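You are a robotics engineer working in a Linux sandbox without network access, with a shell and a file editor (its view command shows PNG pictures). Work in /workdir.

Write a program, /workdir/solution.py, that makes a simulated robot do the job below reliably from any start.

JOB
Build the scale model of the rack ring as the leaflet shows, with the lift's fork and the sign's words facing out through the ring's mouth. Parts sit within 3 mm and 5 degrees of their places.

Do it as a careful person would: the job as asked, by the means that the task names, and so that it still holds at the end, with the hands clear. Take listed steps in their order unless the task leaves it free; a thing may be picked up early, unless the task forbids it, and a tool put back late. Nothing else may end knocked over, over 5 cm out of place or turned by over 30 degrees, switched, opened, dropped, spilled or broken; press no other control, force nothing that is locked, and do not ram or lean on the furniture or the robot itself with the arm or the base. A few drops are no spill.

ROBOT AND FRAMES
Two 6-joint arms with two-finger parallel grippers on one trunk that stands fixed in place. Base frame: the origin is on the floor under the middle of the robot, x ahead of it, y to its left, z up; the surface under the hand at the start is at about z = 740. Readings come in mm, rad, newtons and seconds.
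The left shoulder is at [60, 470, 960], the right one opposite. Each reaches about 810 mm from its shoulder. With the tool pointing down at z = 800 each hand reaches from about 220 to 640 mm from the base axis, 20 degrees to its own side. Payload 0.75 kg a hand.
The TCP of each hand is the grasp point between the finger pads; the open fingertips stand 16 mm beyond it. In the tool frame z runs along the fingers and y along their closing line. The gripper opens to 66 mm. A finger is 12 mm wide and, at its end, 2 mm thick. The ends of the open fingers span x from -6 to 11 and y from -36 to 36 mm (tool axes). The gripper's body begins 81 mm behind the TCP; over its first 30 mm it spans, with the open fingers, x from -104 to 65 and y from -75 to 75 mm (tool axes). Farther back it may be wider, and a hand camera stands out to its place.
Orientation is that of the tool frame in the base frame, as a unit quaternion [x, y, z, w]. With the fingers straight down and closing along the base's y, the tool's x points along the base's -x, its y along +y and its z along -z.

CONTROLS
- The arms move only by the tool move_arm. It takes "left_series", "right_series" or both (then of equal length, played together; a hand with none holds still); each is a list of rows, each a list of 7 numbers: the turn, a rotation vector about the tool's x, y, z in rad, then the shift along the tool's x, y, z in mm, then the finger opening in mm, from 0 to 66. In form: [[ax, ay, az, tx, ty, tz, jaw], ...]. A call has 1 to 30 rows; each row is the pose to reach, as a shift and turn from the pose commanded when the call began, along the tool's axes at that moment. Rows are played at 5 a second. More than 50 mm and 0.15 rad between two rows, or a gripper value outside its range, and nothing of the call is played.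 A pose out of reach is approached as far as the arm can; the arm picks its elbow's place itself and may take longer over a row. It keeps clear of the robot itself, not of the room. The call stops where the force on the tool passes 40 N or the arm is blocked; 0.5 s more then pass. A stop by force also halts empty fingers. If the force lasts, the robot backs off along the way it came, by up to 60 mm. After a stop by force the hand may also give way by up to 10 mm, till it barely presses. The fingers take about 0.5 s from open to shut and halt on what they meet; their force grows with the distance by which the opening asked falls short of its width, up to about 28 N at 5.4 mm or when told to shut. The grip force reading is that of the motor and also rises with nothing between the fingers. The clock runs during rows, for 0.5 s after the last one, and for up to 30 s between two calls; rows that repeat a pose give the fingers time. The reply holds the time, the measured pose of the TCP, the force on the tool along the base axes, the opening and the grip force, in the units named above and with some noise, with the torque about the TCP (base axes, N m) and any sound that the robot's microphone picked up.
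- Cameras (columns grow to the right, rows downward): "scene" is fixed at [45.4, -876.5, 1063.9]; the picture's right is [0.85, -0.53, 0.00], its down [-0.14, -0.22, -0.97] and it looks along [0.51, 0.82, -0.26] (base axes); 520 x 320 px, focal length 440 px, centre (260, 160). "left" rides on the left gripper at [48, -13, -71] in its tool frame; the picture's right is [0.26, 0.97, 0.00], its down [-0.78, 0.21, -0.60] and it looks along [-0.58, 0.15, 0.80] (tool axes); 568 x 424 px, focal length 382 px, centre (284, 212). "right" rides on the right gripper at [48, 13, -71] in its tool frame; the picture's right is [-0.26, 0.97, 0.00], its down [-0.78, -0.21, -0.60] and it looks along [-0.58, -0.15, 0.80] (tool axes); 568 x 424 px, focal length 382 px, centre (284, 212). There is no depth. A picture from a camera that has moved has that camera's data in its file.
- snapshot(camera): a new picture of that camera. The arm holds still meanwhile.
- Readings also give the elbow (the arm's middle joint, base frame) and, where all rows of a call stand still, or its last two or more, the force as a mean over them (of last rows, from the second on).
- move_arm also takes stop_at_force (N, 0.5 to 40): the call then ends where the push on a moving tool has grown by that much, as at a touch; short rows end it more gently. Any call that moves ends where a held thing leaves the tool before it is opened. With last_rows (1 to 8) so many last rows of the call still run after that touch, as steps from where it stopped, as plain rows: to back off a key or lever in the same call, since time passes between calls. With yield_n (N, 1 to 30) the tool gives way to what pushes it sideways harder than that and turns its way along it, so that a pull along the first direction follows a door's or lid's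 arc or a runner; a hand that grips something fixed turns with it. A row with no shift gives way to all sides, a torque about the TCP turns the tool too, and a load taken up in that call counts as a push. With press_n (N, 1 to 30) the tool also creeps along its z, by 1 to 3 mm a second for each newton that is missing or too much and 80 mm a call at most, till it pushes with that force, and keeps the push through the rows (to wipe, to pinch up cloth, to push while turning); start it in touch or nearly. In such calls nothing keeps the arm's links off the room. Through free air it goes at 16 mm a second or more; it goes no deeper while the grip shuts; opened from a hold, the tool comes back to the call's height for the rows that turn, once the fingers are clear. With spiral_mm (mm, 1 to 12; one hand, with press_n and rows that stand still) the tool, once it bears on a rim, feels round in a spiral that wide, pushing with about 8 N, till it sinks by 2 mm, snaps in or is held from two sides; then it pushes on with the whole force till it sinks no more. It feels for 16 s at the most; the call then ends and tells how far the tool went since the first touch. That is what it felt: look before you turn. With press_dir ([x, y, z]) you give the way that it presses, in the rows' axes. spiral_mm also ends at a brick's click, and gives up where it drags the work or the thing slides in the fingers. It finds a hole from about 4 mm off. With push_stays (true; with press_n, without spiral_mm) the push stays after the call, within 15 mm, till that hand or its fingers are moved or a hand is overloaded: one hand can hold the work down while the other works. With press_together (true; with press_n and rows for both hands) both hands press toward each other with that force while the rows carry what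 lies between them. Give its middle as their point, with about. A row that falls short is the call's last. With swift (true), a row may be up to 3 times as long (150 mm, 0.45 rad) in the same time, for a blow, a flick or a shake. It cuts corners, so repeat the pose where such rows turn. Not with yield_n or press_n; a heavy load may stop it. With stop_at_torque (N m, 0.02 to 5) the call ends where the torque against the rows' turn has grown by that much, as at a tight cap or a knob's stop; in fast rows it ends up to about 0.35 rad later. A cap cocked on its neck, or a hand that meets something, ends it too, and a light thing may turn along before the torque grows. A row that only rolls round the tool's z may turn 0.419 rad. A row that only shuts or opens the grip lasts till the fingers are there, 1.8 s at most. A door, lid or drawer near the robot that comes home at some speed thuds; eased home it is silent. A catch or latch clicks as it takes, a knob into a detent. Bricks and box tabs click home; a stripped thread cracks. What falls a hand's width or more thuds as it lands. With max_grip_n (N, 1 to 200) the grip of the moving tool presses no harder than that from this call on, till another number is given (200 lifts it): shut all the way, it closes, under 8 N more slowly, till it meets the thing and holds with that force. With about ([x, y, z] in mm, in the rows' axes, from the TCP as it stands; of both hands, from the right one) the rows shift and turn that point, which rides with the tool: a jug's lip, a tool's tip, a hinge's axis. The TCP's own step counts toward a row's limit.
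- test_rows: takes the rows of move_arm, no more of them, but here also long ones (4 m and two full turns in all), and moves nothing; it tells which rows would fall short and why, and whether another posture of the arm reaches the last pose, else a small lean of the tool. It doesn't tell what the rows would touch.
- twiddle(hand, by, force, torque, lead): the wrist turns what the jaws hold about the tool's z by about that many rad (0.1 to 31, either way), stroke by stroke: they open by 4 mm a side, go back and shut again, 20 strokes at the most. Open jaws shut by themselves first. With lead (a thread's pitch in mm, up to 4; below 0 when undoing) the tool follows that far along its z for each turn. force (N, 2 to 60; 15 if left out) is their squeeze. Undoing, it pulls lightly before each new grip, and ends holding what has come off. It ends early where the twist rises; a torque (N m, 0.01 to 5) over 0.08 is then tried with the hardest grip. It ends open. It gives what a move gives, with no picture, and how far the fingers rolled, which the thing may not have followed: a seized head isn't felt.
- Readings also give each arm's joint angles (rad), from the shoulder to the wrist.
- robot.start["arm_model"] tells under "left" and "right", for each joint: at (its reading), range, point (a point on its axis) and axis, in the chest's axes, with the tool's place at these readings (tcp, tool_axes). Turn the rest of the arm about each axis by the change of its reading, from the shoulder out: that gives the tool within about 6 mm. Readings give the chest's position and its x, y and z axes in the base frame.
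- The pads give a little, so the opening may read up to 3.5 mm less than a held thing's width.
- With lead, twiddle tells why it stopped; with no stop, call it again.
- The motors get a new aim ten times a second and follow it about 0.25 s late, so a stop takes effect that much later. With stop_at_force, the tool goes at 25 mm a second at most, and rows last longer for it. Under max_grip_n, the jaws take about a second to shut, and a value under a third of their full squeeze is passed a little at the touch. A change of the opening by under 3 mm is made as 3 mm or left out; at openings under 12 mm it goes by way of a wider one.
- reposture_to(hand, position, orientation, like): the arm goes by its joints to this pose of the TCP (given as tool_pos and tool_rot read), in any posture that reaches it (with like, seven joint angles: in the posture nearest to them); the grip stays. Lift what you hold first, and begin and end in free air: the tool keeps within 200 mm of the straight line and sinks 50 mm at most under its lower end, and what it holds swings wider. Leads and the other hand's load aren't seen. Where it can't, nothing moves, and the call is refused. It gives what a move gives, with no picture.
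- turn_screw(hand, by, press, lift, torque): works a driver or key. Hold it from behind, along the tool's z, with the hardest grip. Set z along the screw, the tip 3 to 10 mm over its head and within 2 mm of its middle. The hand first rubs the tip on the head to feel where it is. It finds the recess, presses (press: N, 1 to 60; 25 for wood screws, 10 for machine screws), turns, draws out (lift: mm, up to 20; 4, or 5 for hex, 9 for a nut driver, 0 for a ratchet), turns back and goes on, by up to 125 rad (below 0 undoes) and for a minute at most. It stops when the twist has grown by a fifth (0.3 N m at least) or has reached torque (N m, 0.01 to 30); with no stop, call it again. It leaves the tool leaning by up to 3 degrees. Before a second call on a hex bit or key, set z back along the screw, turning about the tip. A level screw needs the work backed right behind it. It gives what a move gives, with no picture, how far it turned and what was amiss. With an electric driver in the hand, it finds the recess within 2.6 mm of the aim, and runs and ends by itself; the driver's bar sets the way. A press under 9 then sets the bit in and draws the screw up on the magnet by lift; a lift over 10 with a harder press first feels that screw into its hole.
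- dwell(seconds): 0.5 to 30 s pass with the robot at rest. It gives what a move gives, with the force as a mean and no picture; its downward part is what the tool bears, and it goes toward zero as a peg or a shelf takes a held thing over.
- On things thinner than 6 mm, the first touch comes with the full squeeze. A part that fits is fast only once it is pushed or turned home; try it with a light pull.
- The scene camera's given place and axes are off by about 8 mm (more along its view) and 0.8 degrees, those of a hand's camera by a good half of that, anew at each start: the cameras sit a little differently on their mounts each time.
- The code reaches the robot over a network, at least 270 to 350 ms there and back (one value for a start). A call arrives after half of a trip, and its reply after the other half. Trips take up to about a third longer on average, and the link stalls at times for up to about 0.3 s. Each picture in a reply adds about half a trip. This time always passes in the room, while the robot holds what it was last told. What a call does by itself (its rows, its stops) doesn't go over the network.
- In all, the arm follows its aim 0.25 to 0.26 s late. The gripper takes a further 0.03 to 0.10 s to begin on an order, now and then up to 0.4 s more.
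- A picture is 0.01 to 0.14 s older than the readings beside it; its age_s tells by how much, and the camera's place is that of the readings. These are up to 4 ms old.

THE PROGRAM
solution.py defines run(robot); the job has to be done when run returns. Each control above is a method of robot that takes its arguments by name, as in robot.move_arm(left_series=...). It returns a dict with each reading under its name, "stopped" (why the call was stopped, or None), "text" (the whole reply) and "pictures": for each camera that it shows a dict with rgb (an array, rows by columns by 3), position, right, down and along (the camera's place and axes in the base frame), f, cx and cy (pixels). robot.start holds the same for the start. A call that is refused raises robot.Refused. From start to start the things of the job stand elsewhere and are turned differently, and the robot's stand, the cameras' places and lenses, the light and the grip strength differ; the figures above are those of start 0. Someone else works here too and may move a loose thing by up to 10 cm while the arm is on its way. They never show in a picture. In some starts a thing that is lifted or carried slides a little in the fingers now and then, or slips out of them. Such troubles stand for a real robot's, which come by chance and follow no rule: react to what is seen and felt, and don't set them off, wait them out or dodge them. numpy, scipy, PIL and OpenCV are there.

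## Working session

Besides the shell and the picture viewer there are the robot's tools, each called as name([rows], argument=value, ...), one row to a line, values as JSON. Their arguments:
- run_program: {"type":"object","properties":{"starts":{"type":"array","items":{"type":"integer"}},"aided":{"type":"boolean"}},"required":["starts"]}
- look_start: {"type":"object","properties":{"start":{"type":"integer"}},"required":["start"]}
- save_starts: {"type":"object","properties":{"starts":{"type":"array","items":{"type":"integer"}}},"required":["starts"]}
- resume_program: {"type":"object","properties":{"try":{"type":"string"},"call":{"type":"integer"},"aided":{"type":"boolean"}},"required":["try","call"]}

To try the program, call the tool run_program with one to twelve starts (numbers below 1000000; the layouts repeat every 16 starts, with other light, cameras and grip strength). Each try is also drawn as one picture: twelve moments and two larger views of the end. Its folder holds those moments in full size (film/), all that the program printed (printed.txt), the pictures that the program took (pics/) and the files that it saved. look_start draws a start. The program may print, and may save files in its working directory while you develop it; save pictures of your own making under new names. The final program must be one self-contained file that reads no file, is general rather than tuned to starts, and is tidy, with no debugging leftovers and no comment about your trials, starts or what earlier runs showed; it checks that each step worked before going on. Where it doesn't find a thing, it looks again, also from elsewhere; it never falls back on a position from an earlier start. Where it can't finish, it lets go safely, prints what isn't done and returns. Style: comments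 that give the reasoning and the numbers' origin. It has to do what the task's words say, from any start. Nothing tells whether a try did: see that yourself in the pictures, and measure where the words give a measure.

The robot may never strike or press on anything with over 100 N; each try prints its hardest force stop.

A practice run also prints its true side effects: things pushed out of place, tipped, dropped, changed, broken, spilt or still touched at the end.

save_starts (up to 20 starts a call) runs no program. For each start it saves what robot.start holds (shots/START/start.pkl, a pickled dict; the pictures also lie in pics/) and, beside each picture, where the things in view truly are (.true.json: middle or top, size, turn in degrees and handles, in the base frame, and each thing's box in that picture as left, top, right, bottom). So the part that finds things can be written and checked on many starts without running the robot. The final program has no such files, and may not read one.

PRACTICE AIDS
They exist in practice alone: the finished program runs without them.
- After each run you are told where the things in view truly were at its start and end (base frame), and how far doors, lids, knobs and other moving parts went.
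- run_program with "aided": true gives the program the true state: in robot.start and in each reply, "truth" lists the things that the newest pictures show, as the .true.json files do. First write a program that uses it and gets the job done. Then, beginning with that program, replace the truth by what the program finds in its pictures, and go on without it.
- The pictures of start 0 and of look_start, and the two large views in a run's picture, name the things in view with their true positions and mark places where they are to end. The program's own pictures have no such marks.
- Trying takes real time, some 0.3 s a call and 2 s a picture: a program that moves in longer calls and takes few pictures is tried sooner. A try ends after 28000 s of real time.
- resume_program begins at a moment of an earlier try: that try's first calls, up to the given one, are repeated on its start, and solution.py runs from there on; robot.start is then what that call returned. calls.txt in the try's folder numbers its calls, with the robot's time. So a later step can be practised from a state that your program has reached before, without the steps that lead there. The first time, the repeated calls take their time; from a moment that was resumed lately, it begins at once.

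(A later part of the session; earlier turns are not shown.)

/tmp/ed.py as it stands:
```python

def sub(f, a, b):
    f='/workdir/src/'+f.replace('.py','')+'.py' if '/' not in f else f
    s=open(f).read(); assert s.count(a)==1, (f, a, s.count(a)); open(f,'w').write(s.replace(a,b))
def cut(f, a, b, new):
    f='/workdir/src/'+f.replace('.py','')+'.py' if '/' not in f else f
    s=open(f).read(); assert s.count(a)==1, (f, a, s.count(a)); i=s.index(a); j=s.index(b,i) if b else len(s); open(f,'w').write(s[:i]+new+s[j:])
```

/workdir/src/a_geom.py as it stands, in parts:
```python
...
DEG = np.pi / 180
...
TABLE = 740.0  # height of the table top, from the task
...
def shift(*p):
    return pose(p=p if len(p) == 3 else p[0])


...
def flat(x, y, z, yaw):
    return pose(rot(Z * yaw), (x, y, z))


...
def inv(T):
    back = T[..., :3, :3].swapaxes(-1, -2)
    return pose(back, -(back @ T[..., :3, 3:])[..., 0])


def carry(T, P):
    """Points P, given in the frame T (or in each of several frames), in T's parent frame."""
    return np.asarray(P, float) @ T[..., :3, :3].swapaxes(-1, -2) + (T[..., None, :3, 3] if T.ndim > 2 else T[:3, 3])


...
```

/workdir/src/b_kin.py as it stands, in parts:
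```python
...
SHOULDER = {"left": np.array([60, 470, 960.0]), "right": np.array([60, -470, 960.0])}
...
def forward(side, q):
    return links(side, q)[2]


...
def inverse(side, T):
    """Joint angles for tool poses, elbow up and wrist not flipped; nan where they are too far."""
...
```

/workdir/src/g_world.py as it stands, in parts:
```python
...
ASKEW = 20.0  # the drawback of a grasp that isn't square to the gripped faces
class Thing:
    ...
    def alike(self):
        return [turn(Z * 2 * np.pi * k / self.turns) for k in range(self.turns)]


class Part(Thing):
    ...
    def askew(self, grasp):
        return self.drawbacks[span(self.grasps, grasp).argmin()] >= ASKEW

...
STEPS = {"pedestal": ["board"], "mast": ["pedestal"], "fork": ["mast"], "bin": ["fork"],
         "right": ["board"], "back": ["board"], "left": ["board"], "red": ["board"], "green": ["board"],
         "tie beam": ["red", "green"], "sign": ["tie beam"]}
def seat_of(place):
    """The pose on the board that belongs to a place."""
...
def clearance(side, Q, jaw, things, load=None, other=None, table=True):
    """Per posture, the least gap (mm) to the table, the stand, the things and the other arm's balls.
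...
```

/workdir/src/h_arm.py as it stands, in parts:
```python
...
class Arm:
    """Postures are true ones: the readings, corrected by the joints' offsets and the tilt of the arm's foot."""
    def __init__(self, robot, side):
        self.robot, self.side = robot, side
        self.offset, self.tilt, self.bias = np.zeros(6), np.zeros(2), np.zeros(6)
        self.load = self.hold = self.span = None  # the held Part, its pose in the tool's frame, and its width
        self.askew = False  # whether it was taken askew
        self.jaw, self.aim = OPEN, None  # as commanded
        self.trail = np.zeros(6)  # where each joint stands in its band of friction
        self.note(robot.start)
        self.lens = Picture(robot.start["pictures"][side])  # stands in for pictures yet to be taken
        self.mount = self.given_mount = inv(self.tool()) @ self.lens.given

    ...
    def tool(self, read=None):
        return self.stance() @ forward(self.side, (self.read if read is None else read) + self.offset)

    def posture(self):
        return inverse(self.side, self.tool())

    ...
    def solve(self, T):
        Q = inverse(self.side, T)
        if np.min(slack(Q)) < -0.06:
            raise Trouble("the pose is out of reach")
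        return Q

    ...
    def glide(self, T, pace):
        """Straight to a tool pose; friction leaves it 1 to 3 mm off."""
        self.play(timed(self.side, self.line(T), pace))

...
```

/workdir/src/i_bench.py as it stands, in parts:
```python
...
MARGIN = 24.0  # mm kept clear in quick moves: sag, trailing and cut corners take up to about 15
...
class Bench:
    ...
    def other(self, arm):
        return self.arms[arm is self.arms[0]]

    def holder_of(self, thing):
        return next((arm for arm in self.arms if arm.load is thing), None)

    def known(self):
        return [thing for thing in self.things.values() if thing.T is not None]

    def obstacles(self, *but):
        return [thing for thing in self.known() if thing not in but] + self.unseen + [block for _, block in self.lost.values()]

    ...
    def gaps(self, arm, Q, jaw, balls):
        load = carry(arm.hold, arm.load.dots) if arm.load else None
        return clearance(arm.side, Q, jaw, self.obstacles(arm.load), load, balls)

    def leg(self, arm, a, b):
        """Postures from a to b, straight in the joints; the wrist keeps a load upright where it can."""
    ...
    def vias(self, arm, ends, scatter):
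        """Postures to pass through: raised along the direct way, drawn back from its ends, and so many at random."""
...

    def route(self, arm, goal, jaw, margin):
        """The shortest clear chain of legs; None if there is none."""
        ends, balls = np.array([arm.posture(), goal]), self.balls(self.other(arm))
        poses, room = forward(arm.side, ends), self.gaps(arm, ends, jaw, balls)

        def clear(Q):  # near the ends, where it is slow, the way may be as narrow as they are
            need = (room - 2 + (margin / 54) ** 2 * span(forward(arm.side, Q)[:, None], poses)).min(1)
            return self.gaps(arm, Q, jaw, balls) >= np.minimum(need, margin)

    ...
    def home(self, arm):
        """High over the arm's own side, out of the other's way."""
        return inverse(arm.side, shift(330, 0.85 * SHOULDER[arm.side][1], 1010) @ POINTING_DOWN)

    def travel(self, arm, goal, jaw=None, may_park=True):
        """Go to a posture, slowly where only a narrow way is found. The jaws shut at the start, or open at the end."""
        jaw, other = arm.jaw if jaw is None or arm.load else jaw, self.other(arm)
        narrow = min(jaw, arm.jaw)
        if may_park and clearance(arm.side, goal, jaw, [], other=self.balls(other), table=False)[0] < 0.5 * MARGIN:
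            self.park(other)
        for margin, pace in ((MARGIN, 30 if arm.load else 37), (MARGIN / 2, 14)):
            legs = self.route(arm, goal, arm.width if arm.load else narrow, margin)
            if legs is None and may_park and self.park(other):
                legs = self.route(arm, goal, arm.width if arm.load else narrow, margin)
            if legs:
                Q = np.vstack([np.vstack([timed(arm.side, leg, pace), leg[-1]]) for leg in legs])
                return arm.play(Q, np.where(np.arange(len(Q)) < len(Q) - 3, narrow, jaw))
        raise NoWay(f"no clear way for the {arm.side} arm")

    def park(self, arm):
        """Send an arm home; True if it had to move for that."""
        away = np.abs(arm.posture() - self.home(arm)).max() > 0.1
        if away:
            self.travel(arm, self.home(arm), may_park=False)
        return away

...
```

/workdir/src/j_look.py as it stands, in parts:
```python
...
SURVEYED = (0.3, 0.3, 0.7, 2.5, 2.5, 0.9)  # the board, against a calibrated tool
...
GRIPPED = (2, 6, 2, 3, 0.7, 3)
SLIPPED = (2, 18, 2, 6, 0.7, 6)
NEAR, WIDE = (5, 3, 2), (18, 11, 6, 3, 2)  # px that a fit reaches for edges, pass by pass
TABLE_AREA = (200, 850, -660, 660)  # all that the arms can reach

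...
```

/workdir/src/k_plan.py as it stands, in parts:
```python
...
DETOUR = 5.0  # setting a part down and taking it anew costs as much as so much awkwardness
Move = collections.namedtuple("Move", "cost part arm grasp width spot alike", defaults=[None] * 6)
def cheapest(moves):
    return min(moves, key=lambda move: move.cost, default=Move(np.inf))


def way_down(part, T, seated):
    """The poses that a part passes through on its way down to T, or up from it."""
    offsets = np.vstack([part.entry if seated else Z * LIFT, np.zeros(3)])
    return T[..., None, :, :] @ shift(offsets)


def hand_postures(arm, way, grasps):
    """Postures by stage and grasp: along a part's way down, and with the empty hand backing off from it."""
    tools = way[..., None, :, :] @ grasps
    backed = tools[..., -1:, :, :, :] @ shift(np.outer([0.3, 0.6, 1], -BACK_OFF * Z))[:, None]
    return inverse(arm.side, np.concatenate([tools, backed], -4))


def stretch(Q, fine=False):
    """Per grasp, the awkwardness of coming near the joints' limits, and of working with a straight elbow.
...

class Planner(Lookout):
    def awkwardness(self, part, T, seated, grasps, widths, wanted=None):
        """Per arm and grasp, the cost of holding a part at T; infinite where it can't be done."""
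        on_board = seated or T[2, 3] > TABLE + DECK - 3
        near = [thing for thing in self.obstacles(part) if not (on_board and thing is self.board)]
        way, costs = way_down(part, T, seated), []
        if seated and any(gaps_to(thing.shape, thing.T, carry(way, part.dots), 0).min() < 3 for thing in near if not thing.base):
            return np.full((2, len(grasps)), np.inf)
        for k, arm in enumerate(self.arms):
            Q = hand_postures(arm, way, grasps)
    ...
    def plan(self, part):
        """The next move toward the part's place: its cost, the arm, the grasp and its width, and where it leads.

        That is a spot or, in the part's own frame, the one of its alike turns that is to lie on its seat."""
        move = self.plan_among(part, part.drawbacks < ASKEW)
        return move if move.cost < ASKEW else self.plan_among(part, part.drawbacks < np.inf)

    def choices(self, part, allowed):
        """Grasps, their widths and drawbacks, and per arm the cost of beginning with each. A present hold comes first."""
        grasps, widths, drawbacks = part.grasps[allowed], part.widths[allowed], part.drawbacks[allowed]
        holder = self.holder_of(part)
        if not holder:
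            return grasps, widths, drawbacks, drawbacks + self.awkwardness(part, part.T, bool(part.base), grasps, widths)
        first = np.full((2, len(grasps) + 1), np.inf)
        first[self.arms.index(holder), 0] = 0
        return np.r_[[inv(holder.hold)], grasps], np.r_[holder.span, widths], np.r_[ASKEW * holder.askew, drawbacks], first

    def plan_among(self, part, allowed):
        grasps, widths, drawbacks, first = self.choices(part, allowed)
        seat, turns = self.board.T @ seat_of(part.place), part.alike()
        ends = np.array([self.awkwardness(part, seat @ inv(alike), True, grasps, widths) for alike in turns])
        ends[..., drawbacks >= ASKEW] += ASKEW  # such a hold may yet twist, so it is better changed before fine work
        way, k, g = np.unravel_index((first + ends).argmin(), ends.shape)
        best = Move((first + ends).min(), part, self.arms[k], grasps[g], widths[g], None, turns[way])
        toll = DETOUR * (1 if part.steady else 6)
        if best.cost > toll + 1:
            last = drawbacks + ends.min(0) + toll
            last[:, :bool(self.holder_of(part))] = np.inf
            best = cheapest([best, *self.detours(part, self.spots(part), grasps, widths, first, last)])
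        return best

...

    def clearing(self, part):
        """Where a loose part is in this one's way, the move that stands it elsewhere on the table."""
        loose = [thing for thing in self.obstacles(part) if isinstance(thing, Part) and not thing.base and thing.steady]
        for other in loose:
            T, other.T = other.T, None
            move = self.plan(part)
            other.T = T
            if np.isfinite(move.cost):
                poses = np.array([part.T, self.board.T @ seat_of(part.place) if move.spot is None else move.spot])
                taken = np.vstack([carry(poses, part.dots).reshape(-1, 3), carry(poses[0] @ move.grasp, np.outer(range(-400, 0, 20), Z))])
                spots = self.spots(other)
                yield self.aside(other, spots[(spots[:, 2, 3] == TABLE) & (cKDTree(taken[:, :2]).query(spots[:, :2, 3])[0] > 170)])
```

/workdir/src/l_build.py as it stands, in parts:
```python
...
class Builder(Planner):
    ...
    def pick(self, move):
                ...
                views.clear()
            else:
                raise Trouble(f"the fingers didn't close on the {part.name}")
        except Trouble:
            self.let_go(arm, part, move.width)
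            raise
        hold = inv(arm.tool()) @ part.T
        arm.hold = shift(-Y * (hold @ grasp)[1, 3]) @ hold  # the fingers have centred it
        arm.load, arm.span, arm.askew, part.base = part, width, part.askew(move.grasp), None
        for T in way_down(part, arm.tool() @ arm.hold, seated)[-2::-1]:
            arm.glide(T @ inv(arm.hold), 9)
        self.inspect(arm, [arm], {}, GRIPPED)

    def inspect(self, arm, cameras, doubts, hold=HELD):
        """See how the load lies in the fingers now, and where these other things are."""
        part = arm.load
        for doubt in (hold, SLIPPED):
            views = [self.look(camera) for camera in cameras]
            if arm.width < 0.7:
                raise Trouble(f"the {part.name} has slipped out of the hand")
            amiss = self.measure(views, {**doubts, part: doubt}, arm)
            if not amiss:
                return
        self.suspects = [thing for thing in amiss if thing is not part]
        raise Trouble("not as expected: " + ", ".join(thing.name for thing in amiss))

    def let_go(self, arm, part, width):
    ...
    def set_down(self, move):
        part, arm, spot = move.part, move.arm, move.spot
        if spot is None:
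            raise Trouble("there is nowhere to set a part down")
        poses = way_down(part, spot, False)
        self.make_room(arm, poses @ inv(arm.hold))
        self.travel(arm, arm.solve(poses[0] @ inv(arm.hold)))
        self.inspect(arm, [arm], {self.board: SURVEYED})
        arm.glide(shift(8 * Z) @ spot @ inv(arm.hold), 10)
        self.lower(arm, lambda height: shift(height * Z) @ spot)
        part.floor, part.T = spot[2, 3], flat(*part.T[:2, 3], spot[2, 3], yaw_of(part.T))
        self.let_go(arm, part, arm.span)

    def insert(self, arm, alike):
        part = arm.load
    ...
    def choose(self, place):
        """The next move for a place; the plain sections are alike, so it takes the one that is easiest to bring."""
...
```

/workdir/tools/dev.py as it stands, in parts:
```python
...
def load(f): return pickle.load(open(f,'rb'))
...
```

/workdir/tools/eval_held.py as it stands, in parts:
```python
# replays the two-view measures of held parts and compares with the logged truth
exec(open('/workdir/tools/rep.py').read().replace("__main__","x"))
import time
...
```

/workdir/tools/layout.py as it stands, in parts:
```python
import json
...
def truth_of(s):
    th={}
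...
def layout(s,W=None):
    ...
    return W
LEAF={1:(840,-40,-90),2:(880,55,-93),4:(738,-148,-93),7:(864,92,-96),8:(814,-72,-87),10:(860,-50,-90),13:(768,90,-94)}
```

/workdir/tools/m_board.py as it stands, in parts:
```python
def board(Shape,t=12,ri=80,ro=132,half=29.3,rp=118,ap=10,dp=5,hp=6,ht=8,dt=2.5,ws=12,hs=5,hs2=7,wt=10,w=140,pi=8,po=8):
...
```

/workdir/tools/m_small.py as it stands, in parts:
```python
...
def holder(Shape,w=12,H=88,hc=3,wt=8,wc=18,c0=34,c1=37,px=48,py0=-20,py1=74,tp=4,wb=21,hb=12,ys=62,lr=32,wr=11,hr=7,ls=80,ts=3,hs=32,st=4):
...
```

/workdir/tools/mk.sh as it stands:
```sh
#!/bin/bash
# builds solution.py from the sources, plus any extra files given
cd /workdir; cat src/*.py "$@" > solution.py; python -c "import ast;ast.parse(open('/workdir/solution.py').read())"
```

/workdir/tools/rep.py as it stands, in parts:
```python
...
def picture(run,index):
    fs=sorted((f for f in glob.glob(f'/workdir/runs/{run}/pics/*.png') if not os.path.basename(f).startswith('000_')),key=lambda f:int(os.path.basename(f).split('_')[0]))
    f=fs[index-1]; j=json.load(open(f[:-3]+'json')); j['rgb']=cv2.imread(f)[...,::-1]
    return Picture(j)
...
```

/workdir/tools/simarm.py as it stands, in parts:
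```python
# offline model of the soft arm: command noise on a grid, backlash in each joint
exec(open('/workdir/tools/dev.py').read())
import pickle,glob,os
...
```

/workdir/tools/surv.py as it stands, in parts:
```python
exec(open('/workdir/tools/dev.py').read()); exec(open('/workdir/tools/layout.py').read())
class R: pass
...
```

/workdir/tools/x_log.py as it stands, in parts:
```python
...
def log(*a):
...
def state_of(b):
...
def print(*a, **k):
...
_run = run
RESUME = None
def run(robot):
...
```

```bash
cd /workdir; export OMP_NUM_THREADS=1 OPENBLAS_NUM_THREADS=1; cat > /tmp/t54.py <<'EOF'
# offline: plan whole jobs and report the carries
exec(open('/workdir/tools/dev.py').read()); exec(open('/workdir/tools/layout.py').read())
import time
class R: pass
def put(arm,q):
    arm.read=np.array(q)
    if arm.load: arm.load.T=arm.tool()@arm.hold
LAST={}
def play(self,Q,jaw=None):
    if self.load:
        T=forward(self.side,Q)@self.hold
        LAST.update(tilt=np.degrees(np.arccos(T[:,2,2].min().clip(-1,1))),high=T[:,2,3].max()-TABLE,rows=len(Q),minx=T[:,0,3].min())
    put(self,Q[-1])
Arm.play=play
for s in map(int,sys.argv[1:]):
    r=R(); r.start=load(f'/workdir/shots/{s}/start.pkl'); b=Builder(r); layout(s,b.things); b.unseen=[]
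    if s in LEAF: b.things['leaflet'].T=flat(*LEAF[s][:2],TABLE,LEAF[s][2]*DEG)
    b.table_top=ConvexHull(np.vstack([carry(t.T,t.dots)[:,:2] for t in b.known()])).equations
    for a in b.arms: put(a,b.home(a))
    out=[]; t0=time.time()
    for place in STEPS:
        txt=place[:4]
        for k in range(4):
            try: m=b.choose(place)
            except Trouble as e: txt+=' NOGRASP'; break
            arm,t=m.arm,m.part
            put(b.other(arm),b.home(b.other(arm)))
            arm.load,arm.hold,arm.span,arm.width,arm.askew=t,inv(m.grasp),m.width,m.width,t.askew(m.grasp)
            put(arm,arm.solve(way_down(t,t.T,False)[0]@m.grasp))
            if t.place==place: m=b.plan(t)
            if m.spot is None: arm.hold=arm.hold@m.alike; way=way_down(t,b.board.T@seat_of(place),True)
            else: way=way_down(t,m.spot,False)
            txt+=' '+arm.side[0].upper()+'%d'%np.degrees(np.arccos(-inv(arm.hold)[2,2]))+'k'*bool(arm.askew)
            try:
                b.travel(arm,arm.solve(way[0]@inv(arm.hold))); txt+='(%d° h%d n%d%s)'%(LAST['tilt'],LAST['high'],LAST['rows'],' x%d'%LAST['minx'] if LAST['minx']<300 else '')
            except NoWay: txt+='(NOWAY)'
            arm.load=None; t.T=way[-1]; t.floor=t.T[2,3]; put(arm,b.home(arm))
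            if m.spot is None: break
        t.base=b.board; t.seat=seat_of(place); t.T=b.board.T@t.seat; b.filled[place]=t; out.append(txt)
    print(s,round(time.time()-t0),'s |',' | '.join(out),flush=True)
EOF
(python /tmp/t54.py 0 1 2 3 4 5 6 7 > /tmp/o1.txt 2>&1 &  python /tmp/t54.py 8 9 10 11 12 13 14 15 > /tmp/o2.txt 2>&1; wait); cat /tmp/o1.txt /tmp/o2.txt
```

```text
0 28 s | pede R22(0° h186 n24) | mast R29(0° h68 n10) | fork R37(0° h75 n51) R37(0° h139 n50 x257) | bin R37(0° h144 n43 x266) | righ L29(0° h249 n25) | back L7(0° h223 n25) R22(18° h145 n35) | left L7(0° h149 n22) R37(0° h143 n28) | red L37(0° h52 n20) | gree R22(21° h271 n56) | tie  R37(0° h249 n32 x297) | sign R52(0° h157 n54)
1 22 s | pede R22(0° h47 n14) | mast R29(0° h68 n11) | fork R29(0° h139 n27) | bin R45k(0° h94 n15) R22(0° h135 n53) | righ L22(0° h56 n24) R22(0° h143 n25) | back L52(0° h52 n11) | left L37(0° h46 n12) L37(0° h52 n16) | red L14(0° h81 n21) | gree R22(0° h85 n25) | tie  R14(0° h172 n21) | sign R22(0° h176 n18)
2 33 s | pede R45(0° h135 n25) | mast R52(0° h67 n48 x290) | fork R14(0° h47 n13) R45(0° h138 n22) L29(0° h141 n53 x277) | bin R0(0° h57 n12) L29(0° h113 n11) | righ L7(0° h85 n17) R37(0° h193 n53 x279) | back L52(0° h152 n45 x274) | left L22(0° h138 n20) L29(0° h52 n15) | red L7(0° h82 n44) | gree R29(0° h86 n38) | tie  R37(0° h205 n37 x286) | sign R37(0° h177 n19)
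3 17 s | pede R37(0° h166 n47 x296) | mast R45(0° h67 n11) | fork R7(0° h57 n25) L14(0° h174 n48 x266) | bin R29(0° h79 n50 x273) L7(0° h161 n21) | righ L37(0° h199 n22 x296) | back L29(29° h175 n36) | left L7(0° h84 n13) | red L0(0° h79 n15) | gree R22(0° h81 n45) | tie  R37(0° h160 n35 x222) | sign R37(0° h171 n18)
4 20 s | pede R7(0° h51 n31 x275) | mast R14(0° h68 n48) | fork R7(0° h139 n47) | bin R7(0° h111 n23) | righ R37(0° h185 n23) | back L45(79° h191 n64) | left L29(0° h65 n15 x297) | red L22(0° h82 n58) | gree R7(0° h220 n34) | tie  R0(0° h170 n22) | sign R7(0° h172 n18)
5 24 s | pede R7(0° h48 n39) | mast R7(0° h68 n48) | fork R0(0° h139 n44 x285) | bin R7(0° h46 n10 x262) R7(0° h99 n32) | righ L37(0° h219 n35 x202) | back L14(0° h52 n35) | left L45(0° h222 n31 x256) | red L22(0° h149 n45 x265) | gree R14(0° h92 n23) | tie  R0(0° h160 n21) | sign R7(0° h210 n19)
6 24 s | pede R29(0° h47 n17) | mast R29(0° h68 n12) | fork R37(0° h157 n25) | bin R29(0° h129 n18) | righ L0(0° h250 n33 x271) R22(0° h147 n29 x280) | back L29(0° h143 n32 x271) | left L14(0° h79 n14) | red L0(0° h83 n18) | gree R7(0° h142 n23 x294) | tie  R22(0° h316 n41 x276) | sign R22(0° h172 n18)
7 28 s | pede R45(0° h185 n21) | mast R59(0° h69 n51 x282) | fork R7(0° h56 n11) L45(0° h139 n51 x285) | bin R59(0° h119 n20) | righ L14(0° h57 n24) R37(0° h226 n23) | back L14(0° h45 n27) L59(0° h222 n61 x173) | left L22(0° h52 n47) | red L14(0° h85 n21) | gree R45(0° h142 n23) | tie  R45(0° h188 n42) | sign R37(0° h174 n18)
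8 26 s | pede R29(0° h185 n22) | mast R29(0° h68 n47) | fork R29(0° h139 n19) | bin R29(0° h128 n53) | righ R52(0° h223 n26) | back L52(0° h52 n12) | left L46k(0° h55 n14) L29(0° h51 n17) | red L7(0° h219 n34) | gree R0(0° h82 n33) | tie  R7k(0° h92 n17) R22(0° h172 n18) | sign R29(0° h179 n18)
9 14 s | pede R22(0° h48 n18) | mast R29(0° h68 n10) | fork R29(0° h173 n45) | bin R22(0° h128 n43 x289) | righ L7(0° h58 n20 x270) R22(0° h143 n19) | back L37(0° h62 n14) | left L22(0° h51 n13) | red L7(0° h228 n35 x297) | gree R0(0° h142 n25) | tie  R14(0° h217 n32) | sign R22(0° h174 n18)
10 22 s | pede R29(0° h46 n36 x296) | mast R29(0° h68 n47) | fork R29(0° h148 n15) | bin R29(0° h108 n16) | righ L14(0° h151 n17) R29(0° h225 n22) | back L67(0° h91 n20) | left L7(0° h246 n40) L37(0° h52 n14) | red L29(0° h86 n45) | gree R14(0° h222 n30) | tie  R22(0° h207 n34) | sign R22(0° h178 n18)
11 23 s | pede R29(0° h47 n23) | mast R29(0° h68 n11) | fork R29(0° h140 n25) | bin R29(0° h133 n18) | righ R45(0° h194 n26 x279) | back L29(0° h178 n61 x258) | left L14(0° h71 n15) | red L14(0° h82 n24) | gree R7(0° h82 n50) | tie  R22(0° h173 n23) | sign R22(0° h171 n17)
12 20 s | pede R14(0° h48 n21) | mast R22(0° h67 n11) | fork R22(0° h139 n19) | bin R14(0° h177 n32) | righ R45(0° h192 n51 x205) | back L22(0° h86 n16) R37(11° h58 n24) | left L45(0° h49 n12) L45(0° h51 n20) | red L37(0° h79 n24) | gree R29(0° h143 n58 x297) | tie  R7(0° h165 n23) | sign R14(0° h177 n18)
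13 19 s | pede R22(0° h47 n46) | mast R29(0° h68 n10) | fork R29(0° h164 n31) | bin R22(0° h152 n21 x265) | righ L7(0° h86 n16) R22(0° h226 n24 x286) | back L45(57° h162 n57) | left L29(0° h58 n20) | red L7(0° h141 n34) | gree R14(0° h220 n36) | tie  R22(0° h205 n22) | sign R22(0° h173 n19)
14 30 s | pede R22(0° h49 n14) | mast R22(0° h67 n46) | fork R29(0° h136 n20) R29(0° h139 n58) | bin R22(0° h128 n52) | righ L22(0° h147 n22) R22(0° h143 n25) | back L0(0° h45 n23) R37(0° h52 n15) | left L45(67° h222 n64) | red L22(0° h56 n45) R29(0° h178 n56) | gree R14(0° h138 n38) | tie  R14(0° h171 n23) | sign R22(0° h179 n18)
15 25 s | pede R37(0° h135 n19) | mast R52(0° h68 n11) | fork L37(0° h139 n16) | bin R14(0° h56 n19) L7(0° h254 n47 x273) | righ L37(0° h173 n28) | back L14(14° h127 n113) | left L0(0° h217 n30) | red L0(0° h81 n24) | gree R29(0° h82 n22) | tie  R37(0° h171 n18) | sign R29(0° h173 n18)
```

```bash
cd /workdir; export OMP_NUM_THREADS=1 OPENBLAS_NUM_THREADS=1; cat > /tmp/e1.py <<'EOF'
exec(open('/tmp/ed.py').read())
sub('h_arm', "        self.askew = False  # whether it was taken askew\n", "        self.shaky = False  # whether that hold isn't to be trusted for fine work\n")
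sub('k_plan', "ASKEW * holder.askew", "ASKEW * holder.shaky")
sub('l_build', "arm.load, arm.span, arm.askew,", "arm.load, arm.span, arm.shaky,")
sub('j_look', "SLIPPED = (2, 18, 2, 6, 0.7, 6)\n", "SLIPPED = (2, 18, 2, 6, 0.7, 6)\nTWISTED = (12, 4, 8, 2, 2, 2)  # taken askew, it turns toward square\n")
sub('l_build', "self.inspect(arm, [arm], {}, GRIPPED)", "self.inspect(arm, [arm], {}, TWISTED if arm.shaky else GRIPPED)")
sub('l_build', "for doubt in (hold, SLIPPED):", "for doubt in (hold, SLIPPED, TWISTED):")
sub('l_build', """        self.suspects = [thing for thing in amiss if thing is not part]
""", """        self.suspects = [thing for thing in amiss if thing is not part]
        arm.shaky |= part in amiss and part.steady
""")
sub('l_build', """        self.inspect(arm, [arm], {self.board: SURVEYED})
        arm.glide(shift(8 * Z) @ spot @ inv(arm.hold), 10)
""", """        try:
            self.inspect(arm, [arm], {self.board: SURVEYED})
        except Trouble:  # a load that can't be made out is better stood down by feel than carried on
            if self.suspects or arm.width < 0.7:
                raise
        arm.glide(shift(8 * Z) @ spot @ inv(arm.hold), 10)
""")
sub('k_plan', '''class Planner(Lookout):
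''', '''def swing(A, B, grasps):
    """Per arm and grasp, the awkwardness of carrying a part from A to B: a wrist that goes the long way round may tip it."""
    turns = np.array([np.abs(inverse(side, A @ grasps) - inverse(side, B @ grasps)).max(-1) for side in SHOULDER])
    return np.nan_to_num(turns) ** 3 / 25


class Planner(Lookout):
''')
cut('k_plan', "        seat, turns = self.board.T @ seat_of(part.place), part.alike()", "    def clearing(", '''        turns = part.alike()
        seats = self.board.T @ seat_of(part.place) @ inv(np.array(turns))
        ends = np.array([self.awkwardness(part, seat, True, grasps, widths) for seat in seats])
        ends[..., drawbacks >= ASKEW] += ASKEW  # such a hold may yet twist, so it is better changed before fine work
        direct = first + ends + [swing(part.T, seat, grasps) for seat in seats]
        way, k, g = np.unravel_index(direct.argmin(), direct.shape)
        best = Move(direct.min(), part, self.arms[k], grasps[g], widths[g], None, turns[way])
        toll = DETOUR * (1 if part.steady else 6)
        if best.cost > toll + 1:
            ends += drawbacks + toll
            ends[..., :bool(self.holder_of(part))] = np.inf
            best = cheapest([best, *self.detours(part, self.spots(part), grasps, widths, first, ends, seats)])
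        return best

    def detours(self, part, spots, grasps, widths, first, ends, seats):
        """Moves to the spots where one of the first grasps can hand over to one that serves for one of the seats."""
        hope, last = np.zeros(len(spots)), ends.min(0)
        for costs in (first, last):
            least = np.full(len(spots), np.inf)
            for k, (arm, cost) in enumerate(zip(self.arms, costs)):
                for g in np.argsort(cost)[:min(24, np.isfinite(cost).sum())]:
                    Q = hand_postures(arm, way_down(part, spots, False), grasps[g:g + 1])
                    carrying = swing(part.T, spots, grasps[g])[k] if costs is first else 0
                    least = np.minimum(least, cost[g] + stretch(Q)[:, 0] + carrying)
            spots, hope = spots[np.isfinite(least)], (hope + least)[np.isfinite(least)]
        best = np.inf
        for s in np.argsort(hope + self.rng.uniform(0, 1, len(hope)))[:150]:
            if hope[s] < best - 0.5:
                here = self.awkwardness(part, spots[s], False, grasps, widths, np.minimum(first, last))
                there = first + here + swing(part.T, spots[s], grasps)
                k, g = np.unravel_index(there.argmin(), there.shape)
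                cost = there.min() + (here + ends + [swing(spots[s], seat, grasps) for seat in seats]).min()
                best = min(best, cost)
                yield Move(cost, part, self.arms[k], grasps[g], widths[g], spots[s])

    def aside(self, part, spots):
        """The move that stands a part on one of these spots, where it can be taken again."""
        grasps, widths, drawbacks, first = self.choices(part, part.drawbacks < ASKEW)
        return cheapest(self.detours(part, spots, grasps, widths, first, np.tile(drawbacks, (1, 2, 1)), [part.T]))

''')
EOF
python /tmp/e1.py; sed -i 's/arm.askew/arm.shaky/g' /tmp/t54.py; (python /tmp/t54.py 0 1 2 3 4 5 6 7 > /tmp/o1.txt 2>&1 &  python /tmp/t54.py 8 9 10 11 12 13 14 15 > /tmp/o2.txt 2>&1; wait); cat /tmp/o1.txt /tmp/o2.txt
```

```text
0 29 s | pede R22(0° h187 n23) | mast R29(0° h68 n10) | fork R37(0° h90 n19) R29(0° h150 n20) | bin R37(0° h189 n24) | righ L29(0° h249 n25) | back L7(0° h223 n25) R22(18° h145 n35) | left L7(0° h145 n19) R37(12° h142 n28) | red L37(0° h52 n20) | gree R22(21° h271 n56) | tie  R37(0° h249 n32 x297) | sign R52(0° h157 n54)
1 25 s | pede R29(0° h46 n14) | mast R29(0° h68 n11) | fork R29(0° h139 n27) | bin R45k(0° h98 n14) R22(0° h174 n18) | righ L22(0° h192 n21) R22(0° h143 n27) | back L0(0° h45 n14) L52(0° h69 n18) | left L37(0° h46 n12) L37(0° h52 n16) | red L14(0° h81 n21) | gree R22(0° h85 n25) | tie  R22(0° h206 n20) | sign R22(0° h176 n18)
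2 36 s | pede R45(0° h135 n25) | mast R52(0° h68 n11) | fork R14(0° h47 n13) R45(0° h127 n21) L29(0° h249 n19) | bin R0(0° h57 n12) L29(0° h113 n11) | righ L7(0° h85 n17) R37(0° h145 n18) | back L59(59° h180 n48) | left L22(0° h52 n11) L29(0° h52 n20) | red L14(0° h82 n44) | gree R37(0° h83 n38) | tie  R37(0° h165 n21) | sign R37(0° h177 n19)
3 18 s | pede R37(0° h185 n28) | mast R45(0° h67 n11) | fork R7(0° h57 n22) L7(0° h173 n25) | bin R29(0° h142 n22) L7(0° h101 n21) | righ L37(0° h199 n22 x296) | back L29(0° h142 n18) | left L7(0° h203 n25) | red L0(0° h79 n15) | gree R22(0° h81 n45) | tie  R45(0° h160 n35 x203) | sign R37(0° h171 n18)
4 15 s | pede R7(0° h52 n17 x279) | mast R14(0° h68 n11) | fork R14(0° h138 n47) | bin R7(0° h111 n23) | righ R37(0° h185 n23) | back L45(0° h93 n20) | left L29(0° h65 n15 x297) | red L22(0° h81 n22) | gree R0(0° h141 n40) | tie  R0(0° h171 n22) | sign R7(0° h172 n18)
5 23 s | pede R7(0° h49 n11) | mast R7(0° h68 n11) | fork R0(0° h214 n27 x289) | bin R7(0° h87 n14 x258) R7(0° h99 n9) | righ L37(0° h219 n35 x202) | back L22(0° h144 n41) | left L45(0° h222 n31 x256) | red L22(NOWAY) | gree R14(0° h92 n23) | tie  R7(0° h160 n21) | sign R7(0° h210 n19)
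6 20 s | pede R29(0° h92 n14) | mast R29(0° h68 n12) | fork R37(0° h157 n25) | bin R29(0° h129 n18) | righ L7(0° h189 n28 x299) R22(0° h145 n17) | back L37(0° h190 n32 x275) | left L14(0° h52 n23) | red L7(0° h80 n17) | gree R7(0° h142 n23 x294) | tie  R22(0° h168 n22) | sign R22(0° h172 n18)
7 22 s | pede R45(0° h185 n21) | mast R59(0° h68 n10) | fork R7(0° h56 n11) L37(0° h139 n22) | bin R59(0° h119 n20) | righ L14(0° h57 n19) R37(0° h146 n21) | back L7(0° h217 n22) L59(0° h185 n26) | left L22(0° h51 n19) | red L14(0° h85 n21) | gree R45(0° h142 n23) | tie  R37(0° h169 n23) | sign R37(0° h174 n18)
8 27 s | pede R29(0° h135 n20) | mast R37(0° h68 n10) | fork R29(0° h139 n19) | bin R29(0° h173 n23) | righ R52(0° h223 n26) | back L52(0° h52 n12) | left L46k(0° h55 n14) L29(0° h51 n17) | red L7(0° h219 n34) | gree R0(0° h82 n33) | tie  R7k(0° h92 n17) R22(0° h172 n18) | sign R29(0° h179 n18)
9 20 s | pede R22(0° h48 n18) | mast R29(0° h68 n10) | fork R22(0° h164 n26) | bin R22(0° h124 n14) | righ L7(0° h98 n15) R22(NOWAY) | back L37(0° h83 n17) | left L37(0° h52 n30 x273) | red L14(0° h145 n34) | gree R0(0° h142 n25) | tie  R14(0° h206 n22) | sign R22(0° h174 n18)
10 20 s | pede R29(0° h48 n15) | mast R29(0° h68 n11) | fork R29(0° h148 n15) | bin R29(0° h108 n16) | righ L14(0° h151 n17) R29(0° h225 n22) | back L67(0° h91 n20) | left L7(0° h45 n13) L37(0° h51 n16) | red L37(0° h83 n45) | gree R14(0° h222 n30) | tie  R22(0° h204 n22) | sign R22(0° h178 n18)
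11 16 s | pede R29(0° h47 n10) | mast R29(0° h68 n11) | fork R29(0° h140 n25) | bin R29(0° h133 n18) | righ R45(0° h194 n26 x279) | back L29(0° h88 n21) | left L14(0° h71 n15) | red L14(0° h82 n24) | gree R7(0° h80 n24) | tie  R22(0° h173 n23) | sign R22(0° h171 n17)
12 19 s | pede R14(0° h48 n15) | mast R22(0° h67 n11) | fork R22(0° h139 n19) | bin R22(0° h175 n31) | righ R37(0° h227 n28) | back L22(0° h86 n16) R37(11° h58 n24) | left L45(0° h46 n11) L45(0° h51 n17) | red L37(0° h79 n24) | gree R37(0° h214 n54) | tie  R7(0° h165 n23) | sign R14(0° h177 n18)
13 25 s | pede R22(0° h77 n16) | mast R29(0° h68 n10) | fork R29(0° h164 n31) | bin R22(0° h152 n21 x265) | righ L7(0° h86 n16) R22(0° h226 n24 x286) | back L52(59° h214 n62) | left L29(0° h58 n20) | red L14(0° h220 n33) | gree R14(0° h220 n42) | tie  R14(0° h205 n22) | sign R22(0° h173 n19)
14 27 s | pede R22(0° h49 n13) | mast R22(0° h67 n11) | fork R29(0° h219 n27) R22(0° h172 n22) | bin R22(0° h170 n20) | righ L22(0° h147 n22) R22(0° h143 n25) | back L7(0° h45 n22) R37(0° h52 n15) | left L45(0° h137 n22) | red L22(0° h145 n23) R29(0° h223 n22) | gree R14(0° h138 n38) | tie  R14(0° h171 n23) | sign R22(0° h179 n18)
15 17 s | pede R37(0° h135 n19) | mast R52(0° h68 n11) | fork L37(0° h139 n16) | bin R14(0° h57 n12) L7(0° h115 n11) | righ L37(0° h173 n28) | back L14(0° h94 n19) | left L0(0° h217 n30) | red L7(0° h219 n25) | gree R29(0° h82 n22) | tie  R37(0° h171 n18) | sign R29(0° h173 n18)
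```

```bash
cd /workdir; export OMP_NUM_THREADS=1 OPENBLAS_NUM_THREADS=1; sed -e "s#except NoWay: txt+='(NOWAY)'#except NoWay: txt+='(NOWAY)'; debug(b,arm,arm.solve(way[0]@inv(arm.hold)))#" /tmp/t54.py > /tmp/t55.py; python - <<'EOF'
s=open('/tmp/t55.py').read()
s=s.replace("Arm.play=play","""Arm.play=play
def debug(b,arm,goal):
    pickle.dump((state_of(b),goal,arm.side),open(f'/tmp/noway_{s}.pkl','wb'))
    ends=np.array([arm.posture(),goal]); print(ends); print(forward(arm.side,ends)[:,:3,3],forward(arm.side,ends)[:,:3,2])
    load=carry(arm.hold,arm.load.dots)
    for q in ends: print({t.name[:9]:round(float(g),0) for t in b.obstacles(arm.load) for g in clearance(arm.side,q,arm.width,[t],load,table=False) if g<59})
    V=b.vias(arm,ends,0); print(len(V), b.gaps(arm,V,arm.width,None).round(), (forward(arm.side,V)@arm.hold)[:,2,3].round()-740)
    Q=b.leg(arm,*ends); print(b.gaps(arm,Q,arm.width,None).round()); print((forward(arm.side,Q)@arm.hold)[:,:3,3].round()[::3])
_h=open('/workdir/tools/x_log.py').read(); exec(_h[_h.index('def state_of'):_h.index('class Tap')])
""")
open('/tmp/t55.py','w').write(s)
EOF
(python /tmp/t55.py 5 > /tmp/o1.txt 2>&1 &  python /tmp/t55.py 9 > /tmp/o2.txt 2>&1; wait); cat /tmp/o1.txt /tmp/o2.txt | cut -c1-220
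```

```text
[[ 0.47  0.14  2.04  0.1   0.58 -0.22]
 [ 1.23  0.72  1.06 -0.01  0.97  0.04]]
[[ 432.63  269.74  893.12]
 [ 264.17 -107.42  900.12]] [[ 0.31 -0.22 -0.92]
 [ 0.14 -0.36 -0.92]]
{}
{'board': 34.0, 'fork': 49.0, 'bin': 54.0, 'plain rac': 14.0}
37 [ 60.  60.  60.  60.  60.  60.  60.  42.  42.  60.  60.  60.  60.  60.  -9.  27.  60.  60.  27.  60. -12.  14.  22.  60.  60.  22.  60.   4.  60.  60.  60.  60.   3.   9.  24.  60.  60.] [ 90. 135. 185. 245. 135. 215.
[ 45.  46.  47.  48.  49.  50.  51.  52.  53.  44.  42.  40.  30.  20.   9.  -5.  -9. -11.  -9. -11. -12.  -6.  -9. -11. -11.  -6. -12.  -9. -11.  -9. -12.  -5.   3.  14.]
[[ 434.  270.  785.]
 [ 438.  234.  788.]
 [ 438.  198.  791.]
 [ 434.  160.  793.]
 [ 427.  123.  795.]
 [ 415.   86.  796.]
 [ 399.   49.  797.]
 [ 380.   14.  797.]
 [ 356.  -20.  796.]
 [ 329.  -52.  795.]
 [ 299.  -81.  794.]
 [ 265. -108.  792.]]
5 27 s | pede R7(0° h49 n11) | mast R7(0° h68 n11) | fork R0(0° h214 n27 x289) | bin R7(0° h87 n14 x258) R7(0° h99 n9) | righ L37(0° h219 n35 x202) | back L22(0° h144 n41) | left L45(0° h222 n31 x256) | red L22(NOWAY) | 
[[ 1.09  0.54  1.36 -0.15  0.87  0.38]
 [ 0.69  0.55  1.36 -0.09  0.84  0.21]]
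[[ 340.02   18.6   905.12]
 [ 504.   -119.62  900.12]] [[ 0.27  0.27 -0.92]
 [ 0.33  0.19 -0.92]]
{'board': 39.0, 'pedestal': 53.0, 'mast': 47.0, 'fork': 16.0, 'bin': 21.0}
{'board': 34.0, 'leaflet': 52.0, 'holder': 41.0, 'sign': 35.0}
37 [22. 50. 60. 60. 60. 60. 31.  4. 35. 60. 60. 41. 60.  8. 13. 36. 60. 60. 60. 60. 41. 60. 60. 60. 60. 60. 60. 46. 24. 54. 60. 60. 53. 60. 60. 60. 60.] [102. 147. 197. 257. 147. 227.  87. 101. 146. 196. 256. 146. 226.  
[16.  9.  2. -1. -6. -5. -3. -2. -2. -1.  1.  9. 18. 27. 35. 35. 34. 34.]
[[340.  20. 797.]
 [373.   0. 796.]
 [404. -21. 795.]
 [434. -45. 794.]
 [462. -71. 793.]
 [488. -99. 793.]]
9 21 s | pede R22(0° h48 n18) | mast R29(0° h68 n10) | fork R22(0° h164 n26) | bin R22(0° h124 n14) | righ L7(0° h98 n15) R22(NOWAY) | back L37(0° h83 n17) | left L37(0° h52 n30 x273) | red L14(0° h145 n34) | gree R0(0° 
```

```bash
cd /workdir; export OMP_NUM_THREADS=1 OPENBLAS_NUM_THREADS=1; cat > /tmp/e1.py <<'EOF'
exec(open('/tmp/ed.py').read())
sub('i_bench', "    def route(self, arm, goal, jaw, margin):", "    def route(self, arm, goal, jaw, margin, give):")
sub('i_bench', """        def clear(Q):  # near the ends, where it is slow, the way may be as narrow as they are
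            need = (room - 2 + (margin""", """        def clear(Q):  # near the ends, where it is slow, the way may be narrower than they are by give
            need = (room - np.clip(room - 4, 2, give) + (margin""")
cut('i_bench', "        for margin, pace in ((MARGIN, 30", "            if legs:", """        for margin, give, pace in ((MARGIN, 2, 30 if arm.load else 37), (MARGIN / 2, 2, 14), (MARGIN / 2, 9, 9)):
            legs = self.route(arm, goal, arm.width if arm.load else narrow, margin, give)
            if legs is None and may_park and self.park(other):
                legs = self.route(arm, goal, arm.width if arm.load else narrow, margin, give)
""")
EOF
python /tmp/e1.py; (python /tmp/t55.py 5 > /tmp/o1.txt 2>&1 &  python /tmp/t55.py 9 > /tmp/o2.txt 2>&1; wait); cat /tmp/o1.txt /tmp/o2.txt | cut -c1-420
```

```text
5 27 s | pede R7(0° h49 n11) | mast R7(0° h68 n11) | fork R0(0° h214 n27 x289) | bin R7(0° h87 n14 x258) R7(0° h99 n9) | righ L37(0° h219 n35 x202) | back L22(0° h144 n41) | left L45(0° h222 n31 x256) | red L22(0° h251 n78 x248) | gree R14(0° h92 n23) | tie  R7(0° h160 n21) | sign R7(0° h210 n19)
9 19 s | pede R22(0° h48 n18) | mast R29(0° h68 n10) | fork R22(0° h164 n26) | bin R22(0° h124 n14) | righ L7(0° h98 n15) R22(0° h195 n44) | back L37(0° h83 n17) | left L37(0° h52 n30 x273) | red L14(0° h145 n34) | gree R0(0° h142 n25) | tie  R14(0° h206 n22) | sign R22(0° h174 n18)
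```

```bash
cd /workdir; ls runs/040_start24/pics | head -5; ls runs/040_start24/pics | grep -c png; tail -1 runs/040_start24/log.txt; python - <<'EOF'
s=open('/workdir/tools/rep.py').read()
s=s.replace("    f=fs[index-1];","    last=open(f'/workdir/runs/{run}/log.txt').read().split()\n    f=fs[index-1-int(last[-2])] if last[-1]=='pictures' else fs[index-1];")
open('/workdir/tools/rep.py','w').write(s)
EOF
tools/mk.sh tools/x_log.py; sed -i "s#^RESUME = None#RESUME = '/workdir/runs/033_start24/cp_516_left.pkl'#" solution.py
```

```text
570_left.json
570_left.png
574_left.json
574_left.png
577_left.json
54
[184 1293s] END real 927 s 53 pictures
```

resume_program(try="033_start24", call=516, aided=true)

```text
start 24: the program ran to its end; ended at 1609 s after 504 calls; force stops 0; side effects: none; picture: runs/041_start24/film.png
truly, at the start (base frame, mm): model board middle [487.0, -18.0, 750.0], turned -92.0 degrees; red footed rack section middle [545.0, 445.0, 800.0], turned -159.0 degrees; rack section middle [397.0, 240.0, 794.0], turned -106.0 degrees; rack section middle [546.0, 252.0, 794.0], turned -110.0 degrees; rack section middle [735.0, 231.0, 794.0], turned -93.0 degrees; green footed rack section middle [564.0, -516.0, 800.0], turned 2.0 degrees; model pedestal middle [540.0, -376.0, 753.0], turned 26.0 degrees; model lift mast middle [557.0, -230.0, 788.0], turned -90.0 degrees; model lift fork middle [383.0, -385.0, 749.0], turned -76.0 degrees; model bin middle [484.0, -275.0, 748.0], turned -5.0 degrees; model tie beam middle [674.0, -448.0, 744.0], turned 93.0 degrees; model sign middle [619.0, -230.0, 760.0], turned -90.0 degrees
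truly, at the end (base frame, mm): model board middle [487.0, -18.0, 750.0], turned -92.0 degrees; red footed rack section middle [441.0, 70.0, 812.0], turned 28.0 degrees; rack section middle [535.0, -107.0, 806.0], turned -152.0 degrees; rack section middle [587.0, -22.0, 806.0], turned -91.0 degrees; rack section middle [541.0, 67.0, 806.0], turned -32.0 degrees; green footed rack section middle [434.0, -103.0, 812.0], turned 148.0 degrees; model pedestal middle [488.0, -18.0, 765.0], turned -2.0 degrees; model lift mast middle [486.0, -18.0, 807.0], turned -2.0 degrees; model lift fork middle [464.0, -17.0, 809.0], turned -92.0 degrees; model bin middle [449.0, -15.0, 809.0], turned -93.0 degrees; model tie beam middle [407.0, -15.0, 864.0], turned -93.0 degrees; model sign middle [407.0, -14.0, 878.0], turned -92.0 degrees
Trouble: the plain rack section 3 isn't where it was.
The model is built.
```

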